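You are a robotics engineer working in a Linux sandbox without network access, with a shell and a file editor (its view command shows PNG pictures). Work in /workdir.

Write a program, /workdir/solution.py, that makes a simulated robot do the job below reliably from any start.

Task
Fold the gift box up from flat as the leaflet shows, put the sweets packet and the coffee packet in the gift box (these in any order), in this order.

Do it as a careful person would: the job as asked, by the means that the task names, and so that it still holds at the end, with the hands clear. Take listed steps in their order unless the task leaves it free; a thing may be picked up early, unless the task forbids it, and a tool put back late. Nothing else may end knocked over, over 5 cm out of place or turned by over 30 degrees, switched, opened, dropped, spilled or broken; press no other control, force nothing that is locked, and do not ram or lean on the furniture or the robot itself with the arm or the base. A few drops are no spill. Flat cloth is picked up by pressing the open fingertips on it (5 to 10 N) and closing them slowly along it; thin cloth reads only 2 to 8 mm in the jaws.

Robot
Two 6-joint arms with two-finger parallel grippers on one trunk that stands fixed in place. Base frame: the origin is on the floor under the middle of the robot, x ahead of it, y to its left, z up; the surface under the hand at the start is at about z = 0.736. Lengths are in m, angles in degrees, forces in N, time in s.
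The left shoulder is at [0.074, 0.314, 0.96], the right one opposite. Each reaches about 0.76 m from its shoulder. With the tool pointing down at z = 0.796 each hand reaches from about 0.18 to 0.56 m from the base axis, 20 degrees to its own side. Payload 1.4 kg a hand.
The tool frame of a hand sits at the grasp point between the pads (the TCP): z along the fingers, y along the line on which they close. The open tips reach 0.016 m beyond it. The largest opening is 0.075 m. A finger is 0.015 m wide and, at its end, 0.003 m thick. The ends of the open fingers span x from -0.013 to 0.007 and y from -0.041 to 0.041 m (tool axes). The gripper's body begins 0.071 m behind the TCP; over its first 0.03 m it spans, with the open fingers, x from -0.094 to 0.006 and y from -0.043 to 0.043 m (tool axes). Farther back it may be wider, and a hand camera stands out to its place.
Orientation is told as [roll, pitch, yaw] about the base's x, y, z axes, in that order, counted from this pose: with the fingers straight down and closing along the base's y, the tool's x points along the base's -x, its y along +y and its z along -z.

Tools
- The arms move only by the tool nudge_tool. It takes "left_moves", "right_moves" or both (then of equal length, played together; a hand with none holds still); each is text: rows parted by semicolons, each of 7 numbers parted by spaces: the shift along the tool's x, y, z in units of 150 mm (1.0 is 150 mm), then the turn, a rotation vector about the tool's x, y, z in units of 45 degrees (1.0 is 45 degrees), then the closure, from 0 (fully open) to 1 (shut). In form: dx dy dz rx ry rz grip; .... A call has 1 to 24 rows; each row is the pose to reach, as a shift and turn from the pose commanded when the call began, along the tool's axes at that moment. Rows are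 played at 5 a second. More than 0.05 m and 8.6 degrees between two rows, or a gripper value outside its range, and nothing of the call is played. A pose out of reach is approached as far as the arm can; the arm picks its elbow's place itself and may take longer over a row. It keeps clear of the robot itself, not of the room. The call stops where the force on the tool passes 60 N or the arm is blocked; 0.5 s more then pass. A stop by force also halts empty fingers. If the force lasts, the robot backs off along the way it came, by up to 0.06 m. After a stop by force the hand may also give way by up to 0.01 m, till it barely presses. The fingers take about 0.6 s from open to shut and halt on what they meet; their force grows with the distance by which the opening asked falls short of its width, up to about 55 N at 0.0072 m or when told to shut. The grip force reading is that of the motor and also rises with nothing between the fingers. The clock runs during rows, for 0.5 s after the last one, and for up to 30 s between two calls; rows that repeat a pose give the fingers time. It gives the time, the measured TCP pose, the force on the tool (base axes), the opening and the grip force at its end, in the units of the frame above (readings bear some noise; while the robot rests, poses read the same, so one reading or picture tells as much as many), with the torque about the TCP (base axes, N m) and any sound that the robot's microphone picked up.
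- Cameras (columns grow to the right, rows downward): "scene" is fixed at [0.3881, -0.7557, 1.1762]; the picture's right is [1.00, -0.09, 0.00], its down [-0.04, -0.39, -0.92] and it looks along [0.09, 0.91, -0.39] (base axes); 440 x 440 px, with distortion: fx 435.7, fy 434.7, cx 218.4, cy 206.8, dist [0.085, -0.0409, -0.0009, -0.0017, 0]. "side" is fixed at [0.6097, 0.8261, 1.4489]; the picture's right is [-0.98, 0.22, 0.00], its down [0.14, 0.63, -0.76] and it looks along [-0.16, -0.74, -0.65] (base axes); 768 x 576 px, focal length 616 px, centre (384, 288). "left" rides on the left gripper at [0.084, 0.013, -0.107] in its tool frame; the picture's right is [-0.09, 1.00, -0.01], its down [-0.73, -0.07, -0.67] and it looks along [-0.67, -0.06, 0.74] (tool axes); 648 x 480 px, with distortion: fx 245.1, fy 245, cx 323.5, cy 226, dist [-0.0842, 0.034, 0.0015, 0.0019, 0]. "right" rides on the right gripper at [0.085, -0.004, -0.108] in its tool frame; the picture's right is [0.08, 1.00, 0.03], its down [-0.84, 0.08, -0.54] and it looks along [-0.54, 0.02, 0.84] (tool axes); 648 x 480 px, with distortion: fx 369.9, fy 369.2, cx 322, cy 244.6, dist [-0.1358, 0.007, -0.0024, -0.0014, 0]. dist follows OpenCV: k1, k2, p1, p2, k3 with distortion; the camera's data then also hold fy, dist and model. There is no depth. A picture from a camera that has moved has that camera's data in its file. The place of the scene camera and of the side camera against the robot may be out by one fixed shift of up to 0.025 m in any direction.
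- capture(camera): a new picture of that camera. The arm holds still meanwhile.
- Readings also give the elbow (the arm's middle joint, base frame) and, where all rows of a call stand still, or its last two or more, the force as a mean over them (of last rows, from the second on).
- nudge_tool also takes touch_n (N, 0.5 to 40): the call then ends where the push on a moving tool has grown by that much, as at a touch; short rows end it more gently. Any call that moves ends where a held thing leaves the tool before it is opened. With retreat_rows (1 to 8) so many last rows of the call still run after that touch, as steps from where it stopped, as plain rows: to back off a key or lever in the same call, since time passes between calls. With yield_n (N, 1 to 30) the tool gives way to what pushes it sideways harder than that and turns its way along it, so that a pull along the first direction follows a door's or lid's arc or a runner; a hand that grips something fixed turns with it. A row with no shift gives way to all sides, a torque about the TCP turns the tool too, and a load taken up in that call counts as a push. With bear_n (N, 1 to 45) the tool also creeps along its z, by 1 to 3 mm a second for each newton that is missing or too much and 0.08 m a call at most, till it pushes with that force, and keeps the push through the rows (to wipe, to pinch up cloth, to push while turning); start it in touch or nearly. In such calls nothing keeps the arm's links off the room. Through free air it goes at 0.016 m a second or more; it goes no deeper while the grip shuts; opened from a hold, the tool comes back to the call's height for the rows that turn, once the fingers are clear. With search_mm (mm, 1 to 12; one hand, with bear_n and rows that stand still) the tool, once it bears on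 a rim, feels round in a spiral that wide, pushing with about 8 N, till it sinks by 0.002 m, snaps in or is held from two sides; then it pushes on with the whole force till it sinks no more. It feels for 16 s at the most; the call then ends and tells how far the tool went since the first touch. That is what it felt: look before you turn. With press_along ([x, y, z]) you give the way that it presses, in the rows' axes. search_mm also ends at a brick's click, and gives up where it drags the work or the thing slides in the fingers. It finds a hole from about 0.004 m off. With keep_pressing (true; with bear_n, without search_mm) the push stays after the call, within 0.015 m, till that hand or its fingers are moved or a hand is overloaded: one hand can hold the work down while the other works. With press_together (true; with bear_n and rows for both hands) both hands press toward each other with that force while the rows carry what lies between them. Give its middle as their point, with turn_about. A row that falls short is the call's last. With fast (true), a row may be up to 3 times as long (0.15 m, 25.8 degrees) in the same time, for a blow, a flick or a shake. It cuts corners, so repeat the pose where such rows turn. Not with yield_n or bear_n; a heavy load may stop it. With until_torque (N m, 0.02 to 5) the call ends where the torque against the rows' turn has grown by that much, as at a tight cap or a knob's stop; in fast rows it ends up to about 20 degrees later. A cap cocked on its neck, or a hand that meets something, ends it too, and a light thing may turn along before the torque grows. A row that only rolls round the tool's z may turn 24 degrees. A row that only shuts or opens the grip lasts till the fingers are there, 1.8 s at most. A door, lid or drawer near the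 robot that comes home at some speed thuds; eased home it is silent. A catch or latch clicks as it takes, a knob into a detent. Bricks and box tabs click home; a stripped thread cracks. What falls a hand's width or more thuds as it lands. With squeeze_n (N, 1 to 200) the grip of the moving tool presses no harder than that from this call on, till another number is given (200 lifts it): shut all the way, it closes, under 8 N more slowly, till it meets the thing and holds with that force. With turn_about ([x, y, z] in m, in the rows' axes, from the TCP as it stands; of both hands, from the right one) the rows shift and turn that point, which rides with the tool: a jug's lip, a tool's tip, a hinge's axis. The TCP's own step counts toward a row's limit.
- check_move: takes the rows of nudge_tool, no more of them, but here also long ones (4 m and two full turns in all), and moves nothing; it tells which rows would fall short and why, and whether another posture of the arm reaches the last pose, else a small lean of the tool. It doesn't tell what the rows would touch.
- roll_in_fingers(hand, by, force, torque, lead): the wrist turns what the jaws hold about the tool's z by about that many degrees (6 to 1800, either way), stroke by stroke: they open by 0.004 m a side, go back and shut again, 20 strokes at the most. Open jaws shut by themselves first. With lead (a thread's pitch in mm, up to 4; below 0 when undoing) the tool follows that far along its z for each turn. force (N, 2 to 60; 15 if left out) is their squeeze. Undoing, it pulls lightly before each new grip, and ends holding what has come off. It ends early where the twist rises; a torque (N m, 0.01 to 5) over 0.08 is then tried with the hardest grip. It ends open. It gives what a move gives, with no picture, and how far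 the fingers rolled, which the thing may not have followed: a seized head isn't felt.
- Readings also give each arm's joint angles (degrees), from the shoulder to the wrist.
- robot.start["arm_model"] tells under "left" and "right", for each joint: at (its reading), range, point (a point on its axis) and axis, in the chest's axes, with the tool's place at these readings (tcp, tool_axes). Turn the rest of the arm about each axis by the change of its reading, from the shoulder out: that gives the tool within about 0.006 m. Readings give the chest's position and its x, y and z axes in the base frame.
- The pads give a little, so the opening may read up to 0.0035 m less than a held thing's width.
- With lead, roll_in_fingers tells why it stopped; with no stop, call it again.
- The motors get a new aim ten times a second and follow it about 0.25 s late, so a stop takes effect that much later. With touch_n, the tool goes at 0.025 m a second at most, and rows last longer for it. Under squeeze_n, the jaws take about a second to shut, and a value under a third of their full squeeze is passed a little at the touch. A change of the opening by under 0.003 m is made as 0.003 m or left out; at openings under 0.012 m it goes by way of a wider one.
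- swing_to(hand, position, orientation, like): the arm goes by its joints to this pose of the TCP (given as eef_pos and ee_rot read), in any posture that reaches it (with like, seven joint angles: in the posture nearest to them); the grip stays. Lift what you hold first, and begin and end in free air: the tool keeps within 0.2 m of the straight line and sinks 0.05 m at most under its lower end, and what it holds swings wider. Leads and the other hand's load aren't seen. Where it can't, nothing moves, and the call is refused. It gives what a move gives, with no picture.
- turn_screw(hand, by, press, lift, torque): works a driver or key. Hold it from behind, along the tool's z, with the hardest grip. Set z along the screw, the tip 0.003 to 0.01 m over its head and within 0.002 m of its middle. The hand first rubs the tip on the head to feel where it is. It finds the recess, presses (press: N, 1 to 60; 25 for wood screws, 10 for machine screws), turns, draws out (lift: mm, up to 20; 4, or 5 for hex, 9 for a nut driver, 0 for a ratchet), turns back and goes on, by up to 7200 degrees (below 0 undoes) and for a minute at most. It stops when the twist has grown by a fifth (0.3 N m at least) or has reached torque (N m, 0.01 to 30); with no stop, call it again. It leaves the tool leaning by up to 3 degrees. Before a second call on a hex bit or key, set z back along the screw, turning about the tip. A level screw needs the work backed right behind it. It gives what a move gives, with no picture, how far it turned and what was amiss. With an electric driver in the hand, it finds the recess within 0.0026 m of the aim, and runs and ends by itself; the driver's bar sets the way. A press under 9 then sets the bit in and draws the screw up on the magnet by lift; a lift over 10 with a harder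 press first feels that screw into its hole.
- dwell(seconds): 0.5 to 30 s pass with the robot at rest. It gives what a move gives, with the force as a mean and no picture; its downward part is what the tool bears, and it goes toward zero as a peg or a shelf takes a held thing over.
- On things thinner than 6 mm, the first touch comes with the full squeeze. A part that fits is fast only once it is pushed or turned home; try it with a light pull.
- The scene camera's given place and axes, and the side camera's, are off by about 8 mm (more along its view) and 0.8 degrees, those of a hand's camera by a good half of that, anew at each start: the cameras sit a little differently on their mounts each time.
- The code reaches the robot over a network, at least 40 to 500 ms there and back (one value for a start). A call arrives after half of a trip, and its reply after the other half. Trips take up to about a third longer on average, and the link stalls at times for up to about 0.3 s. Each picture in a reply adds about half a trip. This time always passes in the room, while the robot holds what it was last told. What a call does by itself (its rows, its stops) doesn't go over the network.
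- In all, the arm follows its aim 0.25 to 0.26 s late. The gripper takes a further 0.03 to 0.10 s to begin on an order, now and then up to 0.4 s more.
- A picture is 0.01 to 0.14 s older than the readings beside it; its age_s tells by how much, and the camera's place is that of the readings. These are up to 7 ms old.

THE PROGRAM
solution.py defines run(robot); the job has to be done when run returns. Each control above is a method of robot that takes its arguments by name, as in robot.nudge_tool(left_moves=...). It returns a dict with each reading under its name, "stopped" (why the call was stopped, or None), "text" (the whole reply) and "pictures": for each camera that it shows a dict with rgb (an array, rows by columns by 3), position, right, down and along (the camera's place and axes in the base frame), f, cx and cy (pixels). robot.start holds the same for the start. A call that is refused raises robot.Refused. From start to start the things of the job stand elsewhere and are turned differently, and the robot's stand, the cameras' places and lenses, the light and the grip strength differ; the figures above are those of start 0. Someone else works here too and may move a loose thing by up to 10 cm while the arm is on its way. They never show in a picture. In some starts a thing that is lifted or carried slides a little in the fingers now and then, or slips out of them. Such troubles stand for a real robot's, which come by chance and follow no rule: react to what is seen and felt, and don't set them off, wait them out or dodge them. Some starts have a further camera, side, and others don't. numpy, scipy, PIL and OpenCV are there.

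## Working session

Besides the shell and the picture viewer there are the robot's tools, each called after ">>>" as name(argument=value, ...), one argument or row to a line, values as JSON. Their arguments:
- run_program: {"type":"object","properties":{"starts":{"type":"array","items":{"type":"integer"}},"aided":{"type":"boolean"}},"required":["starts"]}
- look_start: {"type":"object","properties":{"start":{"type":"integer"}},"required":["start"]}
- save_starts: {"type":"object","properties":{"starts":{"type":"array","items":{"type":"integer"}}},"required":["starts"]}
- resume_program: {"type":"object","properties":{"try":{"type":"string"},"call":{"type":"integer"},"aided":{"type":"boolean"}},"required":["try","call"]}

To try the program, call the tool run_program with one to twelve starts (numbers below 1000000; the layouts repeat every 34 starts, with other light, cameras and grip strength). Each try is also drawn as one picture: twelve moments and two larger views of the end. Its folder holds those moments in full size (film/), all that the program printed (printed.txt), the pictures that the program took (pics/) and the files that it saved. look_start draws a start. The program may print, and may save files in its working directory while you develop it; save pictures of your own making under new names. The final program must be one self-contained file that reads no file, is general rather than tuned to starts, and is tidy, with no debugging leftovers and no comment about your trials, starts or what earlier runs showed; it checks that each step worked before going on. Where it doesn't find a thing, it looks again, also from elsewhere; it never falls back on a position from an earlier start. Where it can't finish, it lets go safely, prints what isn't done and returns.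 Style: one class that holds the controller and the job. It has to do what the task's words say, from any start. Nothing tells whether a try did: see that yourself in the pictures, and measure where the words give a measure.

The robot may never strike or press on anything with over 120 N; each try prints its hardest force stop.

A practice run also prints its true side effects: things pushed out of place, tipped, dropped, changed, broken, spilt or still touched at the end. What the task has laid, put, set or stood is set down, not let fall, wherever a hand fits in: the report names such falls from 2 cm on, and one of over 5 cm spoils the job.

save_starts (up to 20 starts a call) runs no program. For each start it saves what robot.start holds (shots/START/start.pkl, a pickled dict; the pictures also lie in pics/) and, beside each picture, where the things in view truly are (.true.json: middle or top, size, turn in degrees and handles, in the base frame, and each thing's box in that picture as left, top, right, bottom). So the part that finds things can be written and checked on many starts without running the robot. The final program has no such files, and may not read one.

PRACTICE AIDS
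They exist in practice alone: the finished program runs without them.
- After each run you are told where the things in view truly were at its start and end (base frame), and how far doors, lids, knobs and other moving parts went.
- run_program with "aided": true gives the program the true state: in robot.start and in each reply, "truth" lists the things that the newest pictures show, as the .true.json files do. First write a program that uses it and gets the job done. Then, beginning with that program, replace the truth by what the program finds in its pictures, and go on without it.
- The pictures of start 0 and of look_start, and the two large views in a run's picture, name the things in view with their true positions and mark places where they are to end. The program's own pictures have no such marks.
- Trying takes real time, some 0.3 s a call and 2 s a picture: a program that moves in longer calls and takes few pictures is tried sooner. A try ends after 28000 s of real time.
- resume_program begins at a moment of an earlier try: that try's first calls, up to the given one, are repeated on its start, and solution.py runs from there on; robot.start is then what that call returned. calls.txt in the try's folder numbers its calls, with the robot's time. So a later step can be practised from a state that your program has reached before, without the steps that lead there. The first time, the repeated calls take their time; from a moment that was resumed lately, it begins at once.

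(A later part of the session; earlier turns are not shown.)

```bash
cd /workdir && cat src/d_setup.py src/f_job.py
```

```text
    # ---------------------------------------------------------------- looking

    def free_sides(self):
        return [side for side in SIDES if not self.holder or self.holder[0] != side]

    def lookout(self, side, x, y, turn, distance=200):
        """The way point from which a hand's camera sees a spot of the table beside the fingers."""
        spot, in_view = np.array([x, y, self.table()]), np.array([47 - 0.36 * distance, 0, distance])
        return key(spot, self.leaning(side, turn, [spot], in_view), OPEN, point=in_view)

    def withdraw(self, goals):
        """Takes the hands up and to places in free air, and mends aims that have gone astray."""
        for side in goals:
            if carry(self.aim(side).pose, TIP)[2] < self.table() + 70:
                self.rise(side, 90)
        self.travel(goals)
        for side, goal in goals.items():
            if length(self.lag(side)) > 13:
                self.synchronise(side)
                self.move(side, goal, hold=1)

    def stand_aside(self, side):
        self.withdraw({side: self.lookout(side, 390, side * 260, across(side))})

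    def take_views(self, turn=across, ahead=0, apart=110, distance=200):
        """Brings the free hands' cameras to bear on the box and takes pictures with all cameras."""
        x, y = np.clip(self.place()[:2], (340, -120), (470, 120))
        self.withdraw({side: self.lookout(side, x + ahead, y + side * apart, turn(side), distance)
                       for side in self.free_sides()})
        self.views = [self.capture(name) for name in self.fixed_cameras + self.free_sides()]

    def look(self, **viewpoint):
        """Brings the estimate of the box up to date; failing that, searches more widely from elsewhere."""
        self.take_views(**viewpoint)
        if self.fit_box(0.68):
            return
        for ahead, enough in ((-40, 0.62), (40, 0.5)):
            self.take_views(lambda side: across(side, 10) if self.holder else facing(0, 10), ahead, 150)
            if self.fit_box(enough) if self.holder else self.fit_box(enough, 240, 88):
                return
            for crease in set(CREASES) - set(sum(self.doubts, ())):
                if self.angle(*crease) > 3:
                    self.doubt([crease], [self.angle(*crease)], range(0, 120, 4))
        raise RuntimeError("the box is not to be seen")

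    def glance(self):
        """Checks, with the hands where they are, that the box still stands in its place."""
        self.views = [self.capture(name) for name in (*self.fixed_cameras, *SIDES)]
        self.fit_box(0.55)

    def fit_box(self, enough, *search, **options):
        """Fits the estimate to the newest views, and takes that back if too few rims bear it out."""
        before = self.state.copy(), self.covariance.copy(), self.doubts
        if self.locate_box(*search, **options) > enough:
            if self.holder:
                self.anchor = (self.place() - carry(self.tool(self.holder[0]), TIP))[:2]
            return True
        self.state, self.covariance, self.doubts = before
        return False

    def calibrate(self):
        """Finds the blank, and learns from it how the cameras and the joint readings are off."""
        for side in SIDES:
            self.synchronise(side)
        self.assume("box", (420, 0, 0), (100, 100, 30))
        self.views = [self.view(name, self.robot.start["pictures"][name]) for name in self.fixed_cameras]
        for ahead, apart in ((0, 130), (-60, 200), (60, 200)):
            self.state[SLOT["box"]] = self.match_box(self.views, 260, 90)[0]
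            self.take_views(lambda side: facing(0, 10), ahead, apart)
            if self.fit_box(0.55, aligning=True):
                break
        else:
            raise RuntimeError("the flat box is not to be seen")
        self.look(turn=lambda side: facing(-side * 45, 28), ahead=50, apart=70, distance=130)
        self.look(turn=lambda side: rot(-side * 30 * X) @ facing(0), ahead=-40, apart=110, distance=140)
        self.look(turn=lambda side: facing(-side * 60), apart=130, distance=110)

    def find_packet(self, name):
        """Finds a packet in the newest views, or else by looking over the table."""
        for x, y in [(None, None)] * bool(self.views) + [(430, 290), (300, 250), (520, 200)]:
            if x:
                self.withdraw({side: self.lookout(side, x, side * y, facing(0, 10)) for side in SIDES})
                self.views = [self.capture(camera) for camera in (*self.fixed_cameras, *SIDES)]
            places = [self.locate_packet(name, self.views, (440, side * 290, 0), 310) for side in SIDES]
            place, score = max(places, key=lambda found: found[1])
            if score > 0.28 * len(self.views):
                self.packets[name] = place
                return
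        raise RuntimeError(f"the {name} packet is not to be seen")

    def seen_in_box(self, name):
        """Tells whether the hands' newest views show the top of a packet inside the folded box."""
        if len(self.locked) < 2:
            return False
        top = np.array(list(product((-0.5, 0.5), (-0.5, 0.5), [1]))) * PACKETS[name] + CARD * Z
        place, score = self.match([view for view in self.views if view.name in SIDES], name, [top],
                                  self.place(), 90, 90, cell=2)
        x, y, _ = carry(inverse(self.on_table(self.place())), place)
        self.note(f"inbox {name} {score:.2f} {x:.0f} {y:.0f}", LEFT)
        if score < 0.5 or abs(x) > WALL_CREASE - 15 or abs(y) > END_CREASE - 20:
            return False
        self.packets[name] = place
        return True

    def look_round(self):
        """Brings the box and both packets up to date."""
        self.look()
        self.packed = set(filter(self.seen_in_box, PACKETS))
        for name in PACKETS:
            if name not in self.packed:
                self.find_packet(name)

    def note_table_edge(self):
        """Where no edge shows, the table reaches almost as near to the robot as the things that lie on it."""
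        corners = carry(self.on_table(self.place()), np.vstack([panel.corners for panel in PANELS.values()]))
        resting = np.vstack([corners, *self.packets.values()])
        nearest = np.min(resting[:, 0] + 0.18 * np.abs(resting[:, 1]))
        clearness, x, slope = self.locate_table_edge(230, max(250, nearest + 80))
        self.table_edge = x + 60 * abs(slope) + 3 if clearness > 0.27 else nearest + 30

    # ---------------------------------------------------------------- making room

    def drag(self, side, start, end, press=0):
        """Brings the shut fingertips down at one place and draws them to another."""
        turn = self.leaning(side, facing(-side * 60, 15), [start, start + 55 * Z, end])
        self.withdraw({side: key(end + 80 * Z, turn, 0)})
        self.move(side, key(start + 55 * Z, turn), free=True)
        self.move(side, key(start, turn), key(start, turn, force=-press * Z), key(end, turn, force=-press * Z),
                  step=10, hold=1)
        self.note("dragged", side)
        self.move(side, key(end - self.lag(side), turn), key(end + 10 * unit(start - end) + 20 * Z, turn))

    def shift_blank(self):
        """Slides the blank toward its station by a press on its middle or, if the fingers slip, by the edge of its end."""
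        before = self.place()
        side = LEFT if before[1] > 0 else RIGHT
        self.stand_aside(-side)
        goal = self.station(side * max(60, self.sideways()))
        start, end = (carry(self.on_table(place), CARD * Z) for place in (before, goal))
        self.drag(side, start, end + 30 * unit(end - start), press=10)
        self.state[SLOT["box"][:2]] = (before + goal)[:2] / 2
        self.look()
        if length(self.place() - before) < 15:
            behind = np.copysign(1, (start - end) @ rot(before[2] * Z) @ X)
            stroke = (behind * 85, side * 195, 0), (-behind * 15, side * 185, 0)
            self.stand_aside(-side)
            self.drag(side, *carry(self.on_table(self.place()), stroke), press=6)
            self.look()

    def station(self, y=0, reserve=70):
        """The place at which the box is worked on: within easy reach, its floor on the table."""
        return np.array([np.clip(self.table_edge + reserve, 390, 380 + reserve), y, 0])

    def sideways(self):
        """The farther out the box has to stay, the nearer it is drawn to the hand that raises a wall."""
        return 50 + 1.7 * (self.station()[0] - 390)

    def clear_of_work(self):
        """How far to the side a packet must keep from the middle to be out of the hands' way."""
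        return max(315, 255 + self.sideways())

    def in_the_way(self, name):
        corners = np.array(list(product((-0.5, 0.5), repeat=3))) * PACKETS[name]
        return np.abs(carry(self.on_table(self.packets[name]), corners)[:, 1]).min() < self.clear_of_work()

    def put_aside(self, name, side):
        """Sets the held packet down out of the hands' way and within easy reach."""
        start = self.packets[name]
        spot = np.array([max(390, self.table_edge + 130), side * (self.clear_of_work() + 53), 0])
        corner = np.array([spot[0], *start[1:]] if start[0] > spot[0] else [start[0] + 25, spot[1], start[2]])
        self.bring(name, side, [(start, 10), (corner, 10), (spot, 10)])
        self.set_down(name, side, spot, 0)
        self.look_under_hand(name, side)

    # ---------------------------------------------------------------- the packets

    @staticmethod
    def grasp_pitch(place):
        """Close to the robot's stand, the hand has to lean the other way to keep its camera clear of it."""
        return np.interp(place[0], (215, 345), (-20, 20))

    def grasp(self, side, place):
        """A way point with the jaws astride a packet, if the hand reaches one; turns the place to match."""
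        bearing = np.arctan2(*(place - self.arms[side].points[0])[1::-1]) / RAD
        place[2] = (place[2] - bearing + 90) % 180 - 90 + bearing
        for pitch in self.grasp_pitch(place) + (0, -10, -20, 10):
            way_point = key(np.r_[place[:2], self.table() + 9], facing(place[2], pitch), OPEN)
            if self.reaches(side, way_point, raised(way_point, 80)):
                return way_point
        return None

    def pull_nearer(self, name, side):
        """Hooks the shut fingers behind a packet and draws it toward the shoulder."""
        place = self.packets[name]
        way = (self.arms[side].points[0] - place) * (1, 1, 0)
        depth = np.abs(rot(-place[2] * Z) @ unit(way)) @ PACKETS[name] / 2
        behind = np.r_[place[:2], self.table() + 14] - unit(way) * (depth + 18)
        self.drag(side, behind, behind + unit(way) * (length(way) - 420))
        self.views = []
        self.find_packet(name)

    def look_under_hand(self, name, side):
        """Finds a packet anew with the camera of the hand over it; tells how far it was from its place."""
        self.state[SLOT["play", side]] = 0
        before = self.packets[name]
        self.packets[name], score = self.locate_packet(name, [self.capture(side)], before, 40)
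        if score < 0.35:
            self.views = []
            self.find_packet(name)
            return np.inf
        return length((self.packets[name] - before)[:2])

    def pick_up(self, name):
        """Takes hold of a packet, and tells with which hand."""
        for _ in range(6):
            side = LEFT if self.packets[name][1] > 0 else RIGHT
            grasp = self.grasp(side, self.packets[name])
            self.stand_aside(-side)
            if not grasp:
                self.pull_nearer(name, side)
                continue
            self.withdraw({side: self.lookout(side, 400, self.packets[name][1], facing(0, 10))})
            self.travel({side: raised(grasp, 65)})
            if self.look_under_hand(name, side) < 15 and self.grasp(side, self.packets[name]):
                break
        else:
            raise RuntimeError(f"the {name} packet cannot be reached")
        grasp = self.grasp(side, self.packets[name])
        self.travel({side: raised(grasp, 55)})
        self.move(side, raised(grasp, 36), free=True)
        self.move(side, raised(grasp, 10), step=8, hold=1)
        self.note('lowered', side)
        if self.lag(side)[2] < -7:
            raise RuntimeError(f"a finger came down on the {name} packet")
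        self.move(side, grasp, step=8)
        self.grip(side, 0, squeeze_n=12)
        self.note("gripped", side)
        if self.width(side) < 20:
            raise RuntimeError(f"the {name} packet is not in the jaws")
        self.carried = inverse(self.on_table(self.packets[name])) @ grasp.pose
        return side

    def bring(self, name, side, stops, **options):
        """Carries the held packet through places, each at its height over the table."""
        self.move(side, *(self.aim(side, pose=pose(height * Z) @ self.on_table(place) @ self.carried)
                          for place, height in stops), **options)
        self.packets[name] = np.array(stops[-1][0], float)
        if self.width(side) < 20:
            raise RuntimeError(f"the {name} packet has slipped out")

    def set_down(self, name, side, place, height):
        self.bring(name, side, [(place, height - 4)], step=5, hold=1)
        self.note("set down", side)
        self.carried = None
        self.grip(side, min(OPEN, self.width(side) + 16))
        self.rise(side, 75)
        self.grip(side, OPEN)

    def pack(self, name):
        """Lays a packet across the free half of the box, or aside if the hand leans too far to fit in."""
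        side = half = self.pick_up(name)
        if self.grasp_pitch(self.packets[name]) < 10:
            self.put_aside(name, side)
            return
        for other in self.packed:
            half = -np.sign(carry(inverse(self.on_table(self.place())), self.packets[other])[1])

        def along_box(y):
            return np.r_[carry(self.on_table(self.place()), y * Y)[:2], self.place()[2]]

        self.glance()
        beside = along_box(side * 190)
        self.bring(name, side, [(np.r_[beside[0], self.packets[name][1:]], 10), (beside, 10), (beside, 78)])
        self.bring(name, side, [(along_box(half * 45), 78)], free=True)
        self.glance()
        self.bring(name, side, [(along_box(half * 45), 78), (along_box(half * 45), 12)], step=12)
        self.set_down(name, side, along_box(half * 45), CARD)
        self.look_round()

    # ---------------------------------------------------------------- the job

    def let_go(self):
        """Opens both hands and takes them up and apart, whatever they were doing; a holding hand goes last."""
        order = sorted(SIDES, key=lambda side: side not in self.free_sides())
        self.holder = self.carried = None
        for side in order * 2:
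            tool = self.tool(side)
            tip, turn = carry(tool, TIP), tool[:3, :3]
            opening, missing = min(OPEN, self.width(side) + 24), self.table() + 95 - tip[2]
            above = tip + missing * Z
            if missing > 15:
                try:
                    self.move(side, key(tip, turn), *[key(tip, turn, opening)] * 4, key(above, turn),
                              key(above + 50 * side * Y * (side * tip[1] < 250), turn), step=15, squeeze_n=200)
                except RuntimeError as trouble:
                    print(f"While letting go: {trouble}")
        for side in SIDES:
            self.synchronise(side)
        for crease in filter(lambda name: name[0] in ("wall", "ear") and self.angle(*name) > 20, PANELS):
            self.doubt([crease], [self.angle(*crease)], range(0, 130, 3))

    def achieve(self, goal, done, action, tries=4):
        """Repeats an action until its goal is seen to be reached."""
        for _ in range(tries):
            if done():
                return
            try:
                action()
            except RuntimeError as trouble:
                print(f"Setback with {goal}: {trouble}")
                self.let_go()
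                self.look_round()
        if not done():
            raise RuntimeError(f"{goal} did not succeed")

    def prepare(self):
        self.calibrate()
        self.look_round()
        self.note_table_edge()

    def make_room(self):
        for name in PACKETS:
            self.achieve(f"putting the {name} aside", lambda: not self.in_the_way(name),
                         lambda: self.put_aside(name, self.pick_up(name)))
        self.look()

    def raise_walls(self):
        self.achieve("raising the long walls", lambda: all(map(self.stands, WALLS)), self.raise_wall, 30)
        self.achieve("creasing the near wall", lambda: self.angle("wall", NEAR) > 80, lambda: self.push_wall_over(NEAR))

    def fold_ears(self, *sides):
        for wall, side in ((FAR, LEFT), (NEAR, LEFT), (NEAR, RIGHT), (FAR, RIGHT)):
            if side in (sides or SIDES):
                self.achieve(f"folding the {WALL_NAME[wall]} {SIDE_NAME[side]} ear",
                             lambda: self.angle("ear", wall, side) > 72, lambda: self.fold_ear(wall, side))

    def fold_ends(self):
        for side in (RIGHT, LEFT):
            self.clicks = 0
            self.achieve(f"locking the {SIDE_NAME[side]} end", lambda: side in self.locked, lambda: self.lock_end(side))
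        self.release()

    def pack_packets(self):
        self.achieve("packing the packets", lambda: len(self.packed) == len(PACKETS),
                     lambda: self.pack(next(name for name in PACKETS if name not in self.packed)), 10)

    def work(self):
        steps = [self.prepare, self.make_room, self.raise_walls, self.fold_ears, self.fold_ends, self.pack_packets]
        try:
            while steps:
                steps[0]()
                steps.pop(0)
            print("The box is folded and both packets are in it.")
        except RuntimeError as trouble:
            self.let_go()
            print(f"Stopped: {trouble}. Not done: " + ", ".join(step.__name__.replace("_", " ") for step in steps))


def run(robot):
    GiftBoxPacker(robot).work()
```

```bash
cd /workdir && cat dev/devrun.py dev/sol_dev.py dev/build.sh dev/final.sh dev/pry.py dev/res.py dev/ed.py; ls; ls tmp | head -80; ls runs 2>/dev/null | tail -30
```

```text
"""logging / resuming subclass"""
import sys,os,pickle,copy,time,glob,importlib,traceback,builtins
sys.path.insert(0,'/workdir/dev')
import prog
from prog import *
import cfg
I=lambda v:str(np.round(v).astype(int).tolist()).replace(' ','')
ORDER=[('wall',-1),('wall',1)]+[c for s in SIDES for c in(('ear',-1,s),('ear',1,s),('outer',s),('top',s),('inner',s))]
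def fmt(a):
    g=lambda i,j:','.join('-' if a.get(c) is None else f'{a[c]:.{cfg.DEC if c[0] in ("outer","top","inner") and a[c]>30 else 0}f}' for c in ORDER[i:j]).replace('-0','0')
    return f"W[{g(0,2)}] L[{g(2,4)}|{g(4,7)}] R[{g(7,9)}|{g(9,12)}]".replace('|0,0,0','').replace(' L[0,0]','').replace(' R[0,0]','')
class Spy:
    def __init__(s,robot,dev): s._r=robot; s._d=dev; s.start=robot.start; s.Refused=robot.Refused
    def __getattr__(s,n):
        def f(**k):
            r=getattr(s._r,n)(**k); s._d.heard(r); return r
        return f
class Dev(GiftBoxPacker):
    def __init__(s,robot):
        s.f=open('log.txt','a'); s.th={}; s.names={}; s.fresh=set(); s.stage=0; s.nlook=0; s.t0=time.time(); s.states=[]
        prog.print=lambda *a:s.log('PRINT',*a)
        if robot.start['time']>0.05:
            S=pickle.load(open('/workdir/tmp/state.pkl','rb')); s.carried=None; s.slips=dict.fromkeys(SIDES,0); s.__dict__.update(S); s.robot=Spy(robot,s); s.views=[]; s.log('resumed',S['reading']['time'],robot.start['time'])
        else:
            super().__init__(Spy(robot,s))
        n=int(os.getcwd().rsplit('start',1)[1]) if 'start' in os.getcwd() else 0
        if cfg.NOSIDE(n): s.fixed_cameras=['scene']
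        s.log('cams',s.fixed_cameras); s.heard(robot.start)
    def log(s,*a): print(*a,file=s.f); s.f.flush()
    def heard(s,r):
        if 'truth' in r:
            s.fresh={t['name'] for t in r['truth']}; s.th.update({t['name']:t for t in r['truth']})
        for l in r['text'].split('\n'):
            if not l.startswith(('left_','right_','chest','time','left joints','right joints','taken','stops so far')): s.log('   !!',l[:200])
    def true_place(s):
        t=s.th['gift box']; y0=s.place()[2]; y=t['yaw']-90; a,c='gift box left outer wall','gift box right outer wall'
        if a in s.fresh and c in s.fresh:
            d=np.array(s.th[a]['pivot'])-s.th[c]['pivot']; y=np.degrees(np.arctan2(d[1],d[0]))-90
        return np.array([t['centre'][0]*1e3,t['centre'][1]*1e3,(y-y0+90)%180-90+y0])
    def true_angles(s):
        B=inverse(s.on_table(s.true_place())); o={}
        for n,t in s.th.items():
            if 'now' not in t: continue
            if n in s.fresh:
                x,y=(int(v) for v in np.sign(carry(B,np.array(t['pivot'])*1e3)[:2]))
                s.names[n]=('ear',x,y) if 'ear' in n else ('outer',y) if 'outer' in n else ('top',y) if 'top' in n else ('inner',y) if 'inner' in n else ('wall',x)
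            if n in s.names: o[s.names[n]]=t['now']
        return o
    def note(s,tag,side):
        s.keep(tag,False); o=f"  {len(s.states)-1}[{tag}] {s.reading['time']:.0f}s "; B=s.on_table(s.place())
        if 'gift box' in s.th: o+=f"m{I(s.true_place()+s.err-s.place())}"+(f" tilt{s.th['gift box']['tilt']}" if s.th['gift box']['tilt'] else '')+' '+fmt(s.true_angles())
        s.log(o+f" |{SIDE_NAME[side][0]} {I(carry(inverse(B)@s.tool(side),s.arms[side].point))} lag{I(s.lag(side))} F{I(s.read(side,'force'))} w{s.width(side):.0f}")
        if tag in cfg.SNAP: s.robot.capture(camera=s.fixed_cameras[-1])
    def view(s,name,picture):
        v=super().view(name,picture); v.pic={**picture,'rgb':cv2.imencode('.png',picture['rgb'])[1]}
        v.arm=copy.deepcopy(s.arms.get(name)); return v
    def snapshot(s):
        d={k:v for k,v in vars(s).items() if k not in('robot','f','views','states','t0')}; d['reading']={k:v for k,v in s.reading.items() if k!='pictures'}; return copy.deepcopy(d)
    def record(s,kind,views,args,snap):
        s.nlook+=1; pickle.dump(dict(kind=kind,snap=snap,args=args,pics=[(v.name,v.pic,v.arm) for v in views]),open(f'look{s.nlook:03d}.pkl','wb'))
    def locate_box(s,*a,**k):
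        s.record('box',s.views,(a,k),s.snapshot()); q=super().locate_box(*a,**k); o=f"look{s.nlook} {s.reading['time']:.0f}s q{q:.2f} {I(s.place())} {fmt({c:s.angle(*c) for c in ORDER})}"
        if 'gift box' in s.th:
            s.err=s.place()-s.true_place(); T=s.true_angles(); o+=f" err{I(s.err)} z{s.table()-s.th['gift box']['foot_top_z'][0]*1e3:.0f}"
            if max([abs(s.angle(*c)-v) for c,v in T.items()]+[0])>4: o+=' TRUE '+fmt(T)
            if cfg.TRUTH:
                for c,v in T.items(): s.state[SLOT[c]]=v
                q=1
        s.log(o); return q
    def perr(s,name):
        t=s.th.get(name+' packet')
        if not t: return ''
        d=s.packets[name]-[t['centre'][0]*1e3,t['centre'][1]*1e3,t['yaw']]; d[2]=(d[2]+90)%180-90; return f'err{I(d)}'+(f" tilt{t['tilt']}" if t['tilt'] else '')
    def locate_packet(s,name,views,*a):
        s.record('packet',views,(name,a),s.snapshot()); o=super().locate_packet(name,views,*a); s.scores=getattr(s,'scores',[])[-1:]+[round(o[1]/len(views),2)]; return o
    def find_packet(s,name): super().find_packet(name); s.log(f'find{s.nlook}',name,I(s.packets[name]),s.scores,s.perr(name))
    def look_under_hand(s,name,side):
        o=super().look_under_hand(name,side); s.log(f'under{s.nlook}',name,I(s.packets[name]),s.scores[-1],s.perr(name)); return o
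    def note_table_edge(s): super().note_table_edge(); s.log('edge',round(s.table_edge),'offsets',*[s.offsets(h).round(1) for h in SIDES],*[I(s.state[SLOT['mount',h]][:3]) for h in SIDES])
    def keep(s,goal,say=True):
        f=open('states.pkl','ab'); pickle.dump(s.snapshot(),f); f.close(); s.states.append(goal)
        if say: s.log(f'== {len(s.states)-1} {goal}')
    def achieve(s,goal,done,action,*a):
        def act():
            s.keep(goal)
            if s.states.count(goal)>(16 if 'rais' in goal else 4): raise KeyError('dev limit')
            action()
        return super().achieve(goal,done,act,*a)
    def work(s):
        names=['prepare','make_room','raise_walls','fold_ears','fold_ends','pack_packets']
        try:
            if cfg.EXP:
                import exp; getattr(exp,cfg.EXP)(s)
                if not cfg.GO_ON: return
            while s.stage<len(names):
                getattr(s,names[s.stage])(); s.stage+=1
                if names[s.stage-1]==cfg.STOP: s.keep('end'); break
            s.log('DONE')
        except RuntimeError as e: s.log('GAVE UP',e); s.let_go()
        except KeyError as e: s.log('GAVE UP',e)
        except Exception: s.log(traceback.format_exc()[-900:])
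        s.log(f"time {s.reading['time']:.0f} real {time.time()-s.t0:.0f} cpu {time.process_time():.0f}")
import sys; sys.path.insert(0,'/workdir/dev')
from devrun import Dev
def run(robot):
    Dev(robot).work()
#!/bin/bash
cd /workdir; cat src/[a-z]_*.py > dev/prog.py; python3 -c "import ast;ast.parse(open('dev/prog.py').read())"
#!/bin/bash
# builds the standalone solution.py
cd /workdir; dev/build.sh; grep -v '^\s*self\.note(' dev/prog.py > solution.py; python3 -c "import ast;ast.parse(open('solution.py').read())"; python3 -m pyflakes solution.py 2>/dev/null; wc -l solution.py; awk 'length>120{print FILENAME":"FNR": "length}' solution.py
import sys,re,glob
for f in sorted(glob.glob(f'/workdir/runs/{sys.argv[1]}/log.txt')):
    o=f'{f[14:17]}_{f[23:-8]}'; s=1; wait=False
    for l in open(f):
        m=re.match(r'  \d+\[(\w+)([^]]*)\].* m\[(-?\d+).*\|(.) \[(-?\d+).* F(\S+) w(\d+)',l); W=re.search(r'W\[(-?\d+),(-?\d+)',l)
        if l.startswith('look') and wait: o+=f">{W[1+(s>0)]})"; wait=False
        if not m: continue
        t=m[1]
        if t=='slid': s=1 if int(m[5])>0 else -1; o+=f" {m[4]}{'NF'[s>0]}(m{int(m[3])*s}"; wait=True
        if t=='tilt': o+=' '+m[2].strip().replace(' ',':')
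        if t in('pre','sq'): o+=f" w{m[7]}"
        if t in('sq','roll'): o+=f" F{sum(v*v for v in eval(m[6]))**.5:.0f}"
        if t=='roll': o+=f" w{m[7]} m{int(m[3])*s} a{W[1+(s>0)]}"
        if t=='down': s=1 if int(m[5])>0 else -1; o+=f" wedge({W[1+(s>0)]}"; wait=True
        if t=='dragged': o+=' drag'
    if len(o)>9: print(o)
"""res.py RUN K: prepare resuming from snapshot K"""
import sys,pickle; sys.path.insert(0,'/workdir/dev')
run,k=sys.argv[1],int(sys.argv[2]); f=open(f'/workdir/runs/{run}/states.pkl','rb'); S=pickle.load(f)
if isinstance(S,list): S=S[k][1]
else:
    for _ in range(k): S=pickle.load(f)
pickle.dump(S,open('/workdir/tmp/state.pkl','wb')); t=S['reading']['time']
L=[l.split() for l in open(f'/workdir/runs/{run}/calls.txt') if l[0].isdigit()]
print('time',t,[l for l in L if abs(float(l[1])-t)<0.35 and 'capture' not in l])
import glob
def rep(a,b,n=1):
    hits=[f for f in sorted(glob.glob('/workdir/src/*.py')) if a in open(f).read()]
    c=sum(open(f).read().count(a) for f in hits)
    if c!=n: print('!! MISMATCH',c,repr(a[:70])); return
    for f in hits: s=open(f).read(); open(f,'w').write(s.replace(a,b))
def method(name,text):
    """replace a whole method (or delete it with text='')"""
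    import re
    for f in sorted(glob.glob('/workdir/src/*.py')):
        s=open(f).read(); m=re.search(r'(    @staticmethod\n)?    def '+name+r'\(.*?(?=\n    (def |@|# ---)|\n\ndef |\Z)',s,re.S)
        if m: open(f,'w').write(s[:m.start()]+(text.strip('\n')+'\n' if text else '')+(s[m.end()+(not text):] or ('\n' if text else ''))); return
    print('!! NO METHOD',name)
dev
pics
runs
shots
solution.py
src
start0
tmp
an1.py
an2.py
an3.py
c
c2.py
cal.py
cal2.pkl
cal2.py
cal3.py
chk.py
col.py
d1.txt
d2.txt
dry
e.py
fallback_058.py
fing.py
fv.py
geo.py
ikq.py
kfit.py
lead.py
m.png
m1.png
m2.png
mont.py
src_044
state.pkl
state_008_start4.pkl
state_009_start4.pkl
state_010_start4.pkl
state_011_start4.pkl
state_012_start4.pkl
state_013_start4.pkl
state_014_start24.pkl
state_015_start24.pkl
state_016_start24.pkl
state_018_start4.pkl
state_020_start4.pkl
state_021_start4.pkl
state_022_start4.pkl
summ.py
t.py
t1.py
t2.py
t3.py
t4.py
top.py
top2.py
064_start9
065_start14
065_start15
065_start16
065_start18
065_start35
065_start43
066_start20
066_start22
066_start27
066_start32
066_start33
066_start53
067_start22
068_start22
069_start22
070_start22
071_start22
072_start22
073_start22
074_start22
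075_start22
076_start22
077_start22
078_start22
079_start22
080_start22
081_start22
082_start22
083_start22
```

```bash
cd /workdir && grep -n "def prying" -A 50 tmp/fallback_058.py | head -90; ls runs/076_start22; python3 dev/pry.py '07*'; python3 dev/pry.py '08*'
```

```text
1093:    def prying(self, side, wall, roll, width=68):
1094-        """A way point with one fingertip on the floor and the other rolled up with the wall's edge."""
1095-        edge = WALL_CREASE + WALL_HEIGHT * cos(self.angle("wall", wall))
1096-        return self.at((wall * (edge + 1 - width), side * 45, CARD), rot(-wall * roll * Y) @ across(side, 0),
1097-                       force=-34 * Z, point=fingertip(-side * wall, width))
1098-
1099-    def break_crease(self, side, wall):
1100-        """Lifts a flat wall a little: one finger pins the floor, the other grips the edge and rolls up."""
1101-        beyond = WALL_CREASE + WALL_HEIGHT * cos(self.angle("wall", wall)) + self.margins[0]
1102-        landing = rot(wall * 2.5 * Y) @ across(side, 0)
1103-        over = self.at((wall * beyond, side * 45, 10), landing, OPEN, point=fingertip(side * wall, OPEN))
1104-        landed = self.at((wall * (beyond - OPEN / 2), side * 45, CARD / 2), landing, force=-3 * Z)
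1105-        self.travel({side: raised(over, 60)})
1106-        self.doubt([("wall", wall)], [12], range(0, 60, 2))
1107-        self.move(side, over, step=10, free=True)
1108-        self.move(side, landed, changed(landed, force=-30 * Z), step=4, force_step=6)
1109-        self.move(side, self.aim(side, opening=45), hold=4, squeeze_n=18)
1110-        if self.width(side) > 54:
1111-            rolls = [self.prying(side, wall, roll, self.width(side)) for roll in np.linspace(0, 29, 10)]
1112-            self.move(side, *rolls, hold=15)
1113-            self.move(side, raised(rolls[5], 0), turn_step=5)
1114-        self.move(side, raised(self.aim(side), 3), force_step=8)
1115-        self.grip(side, OPEN)
1116-        self.look()
1117-        if self.angle("wall", wall) < 3:
1118-            self.margins = np.roll(self.margins, -1)
1119-
1120-    @staticmethod
1121-    def wall_span(angle, depth):
1122-        """The opening at which the jaws just hold a wall; below 82 degrees it lies slantwise in them."""
1123-        slant = np.maximum(0, 82 - angle)
1124-        return CARD / cos(slant) + depth * tan(slant)
1125-
1126-    def astride(self, side, wall, angle, depth=26, slack=(0, 0), lowest=None, press=0):
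1127-        """A way point with the jaws round a wall's edge: shut, or with slack outside and inside it."""
1128-        lean = rot(wall * (90 - max(angle, 82)) * Y)
1129-        turn = lean @ across(side)
1130-        width = min(OPEN, self.wall_span(angle, depth) + sum(slack))
1131-        edge = (wall * WALL_CREASE, side * 60, CARD / 2) + rot(wall * (90 - angle) * Y) @ (wall * CARD / 2, 0, WALL_HEIGHT)
1132-        place = edge + lean @ (wall * (slack[0] - width / 2), 0, -depth)
1133-        if lowest is not None:
1134-            place += lean[:, 2] * (lowest - place[2] + np.abs(turn[2, :2]) @ (6, width / 2 + 3.3)) / lean[2, 2]
1135-        return self.at(place, turn, width if any(slack) else 0, -press * Z)
1136-
1137-    def wedge_up(self, side, wall):
1138-        """Shuts the jaws on a slanting wall, which sets it upright, and creases it beyond that."""
1139-        angle = self.angle("wall", wall)
1140-        depth = min(30, WALL_HEIGHT * sin(angle) - 2)
1141-        around = self.astride(side, wall, angle, depth, (7, 17), lowest=1)
1142-        self.travel({side: raised(around, 70)})
1143-        self.doubt([("wall", wall)], [60], range(0, 110, 3))
calls.txt
film
film.png
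log.txt
look013.pkl
look014.pkl
look015.pkl
look016.pkl
look017.pkl
look018.pkl
look019.pkl
look020.pkl
look021.pkl
look022.pkl
look023.pkl
look024.pkl
look025.pkl
pics
printed.txt
solution.py
states.pkl
073_22 w67 w65 F51 wedge(13 w17 F4>9) w67 w66 F50 wedge(20 w27 F7>63) w66 w62 F40 F37 w44 m0 a63 w65 w48 F42 w66 w64 F44 F35 w43 m1 a63 w68 w68 F39 F34 w54 m1 a63 wedge(15 w15 F3>12) wedge(15 w1 F2>12) drag drag wedge(15 w23 F3>13)
075_22 w66 w65 F48 F32 w44 m0 a4 w65 w52 F49 w66 w58 F41 F31 w54 m0 a38 w65 w56 F38 F31 w52 m0 a46 wedge(21 w31 F4>63) w66 w61 F39 F27 w44 m0 a63 w65 w57 F40 F28 w45 m0 a62 w65 w60 F39 F24 w45 m0 a62 w70 w70 F37 F22 w44 m1 a62 w67 w66 F35 F22 w45 m2 a62 w67 w67 F37 F24 w54 m1 a62 w68 w67 F37 F24 w52 m0 a62
076_22 rF(m0 w71 w71 F42 F26 w44 m2 a1>2) rF(m0 w69 w63 F43 F28 w54 m2 a34>10) rF(m0 w68 w66 F43 F28 w52 m3 a46>18) wedge(17 w28 F5>63) lN(m0 w68 w66 F39 F36 w44 m3 a0>0) lN(m0 w67 w64 F39 F36 w44 m2 a0>0) lN(m0 w73 w73 F42 F36 w46 m3 a3>3) rN(m0 w68 w67 F39 F34 w43 m2 a7>8) rN(m-2 w68 w64 F37 F34 w54 m-2 a40>14) rN(m0 w69 w66 F36 F33 w52 m-1 a51>21) wedge(25 w22 F4>60)
079_22 rF(m0 w70 w70 F39 F24 w44 m-1 a4>4) rF(m0 w69 w68 F39 F26 w54 m0 a38>12) rF(m0 w69 w68 F38 F26 w52 m0 a48>25) wedge(24 w21 F10>63) lN(m-4 w67 w63 F42 F37 w43 m-9 a0>0) rN(m-5 w68 w65 F41 F36 w46 m-6 a3>4) rN(m-1 w70 w65 F40 F35 w44 m-6 a6>6) rN(m-8 w68 w62 F41 F35 w54 m-10 a38>11) rN(m-6 w69 w62 F40 F35 w53 m-9 a45>14) rN(m-12 w68 w60 F37 F35 w44 m-15 a75>41) drag drag wedge(40 w2 F3>56)
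083_22 rF(m0 1.5:-42 3.5:51 1.5:-44 3.5:47 1.5:-43 w71 w44 F34 F26 w44 m-1 a1>1) rF(m0 1.5:-41 3.5:-6 w63 w62 F34 F26 w54 m0 a34>9) rF(m0 1.5:-42 3.5:-3 w63 w62 F34 F26 w53 m0 a46>24) wedge(22 w30 F5>63) lN(m0 1.5:-16 w65 w44 F33 F35 w44 m-14 a0>0) rN(m-1 1.5:-41 3.5:46 1.5:-38 3.5:47 1.5:-30 w73 w46 F33 F33 w43 m-9 a1>2) rN(m0 1.5:-39 3.1:47 1.1:-42 3.0:45 1.0:-43 w74 w50 F32 F33 w45 m-6 a0>0) rN(m-5 1.5:-40 3.5:52 1.5:-21 2.6:47 0.6:-39 w74 w51 F24 F27 w45 m-10 a1>0) rN(m0 1.5:-43 3.5:49 1.5:-43 3.5:46 1.5:-40 w74 w53 F32 F33 w44 m-7 a0>1) rN(m-2 1.5:-39 3.5:47 1.5:-42 3.5:49 1.5:-42 w74 w46 F34 F33 w45 m-5 a0>1) rN(m-2 1.5:-40 3.2:51 1.2:-39 2.8:46 0.8:-41 w74 w54 F32 F33 w45 m-10 a0>1) rN(m-4 1.5:-42 3.5:49 1.5:-39 3.5:47 1.5:-37 w74 w45 F28 F28 w44 m-8 a0>0) rN(m-3 1.5:-41 3.5:50 1.5:-37 3.4:47 1.4:-38 w74 w47 F33 F34 w44 m-8 a0>1) rN(m-3 1.5:-39 3.5:49 1.5:-41 3.5:47 1.5:-42 w73 w45 F33 F34 w44 m-8 a0>1) rN(m-1 1.5:-41 3.3:51 1.3:-42 3.2:48 1.2:-43 w74 w45 F34 F33 w44 m-6 a0>0) drag drag
```

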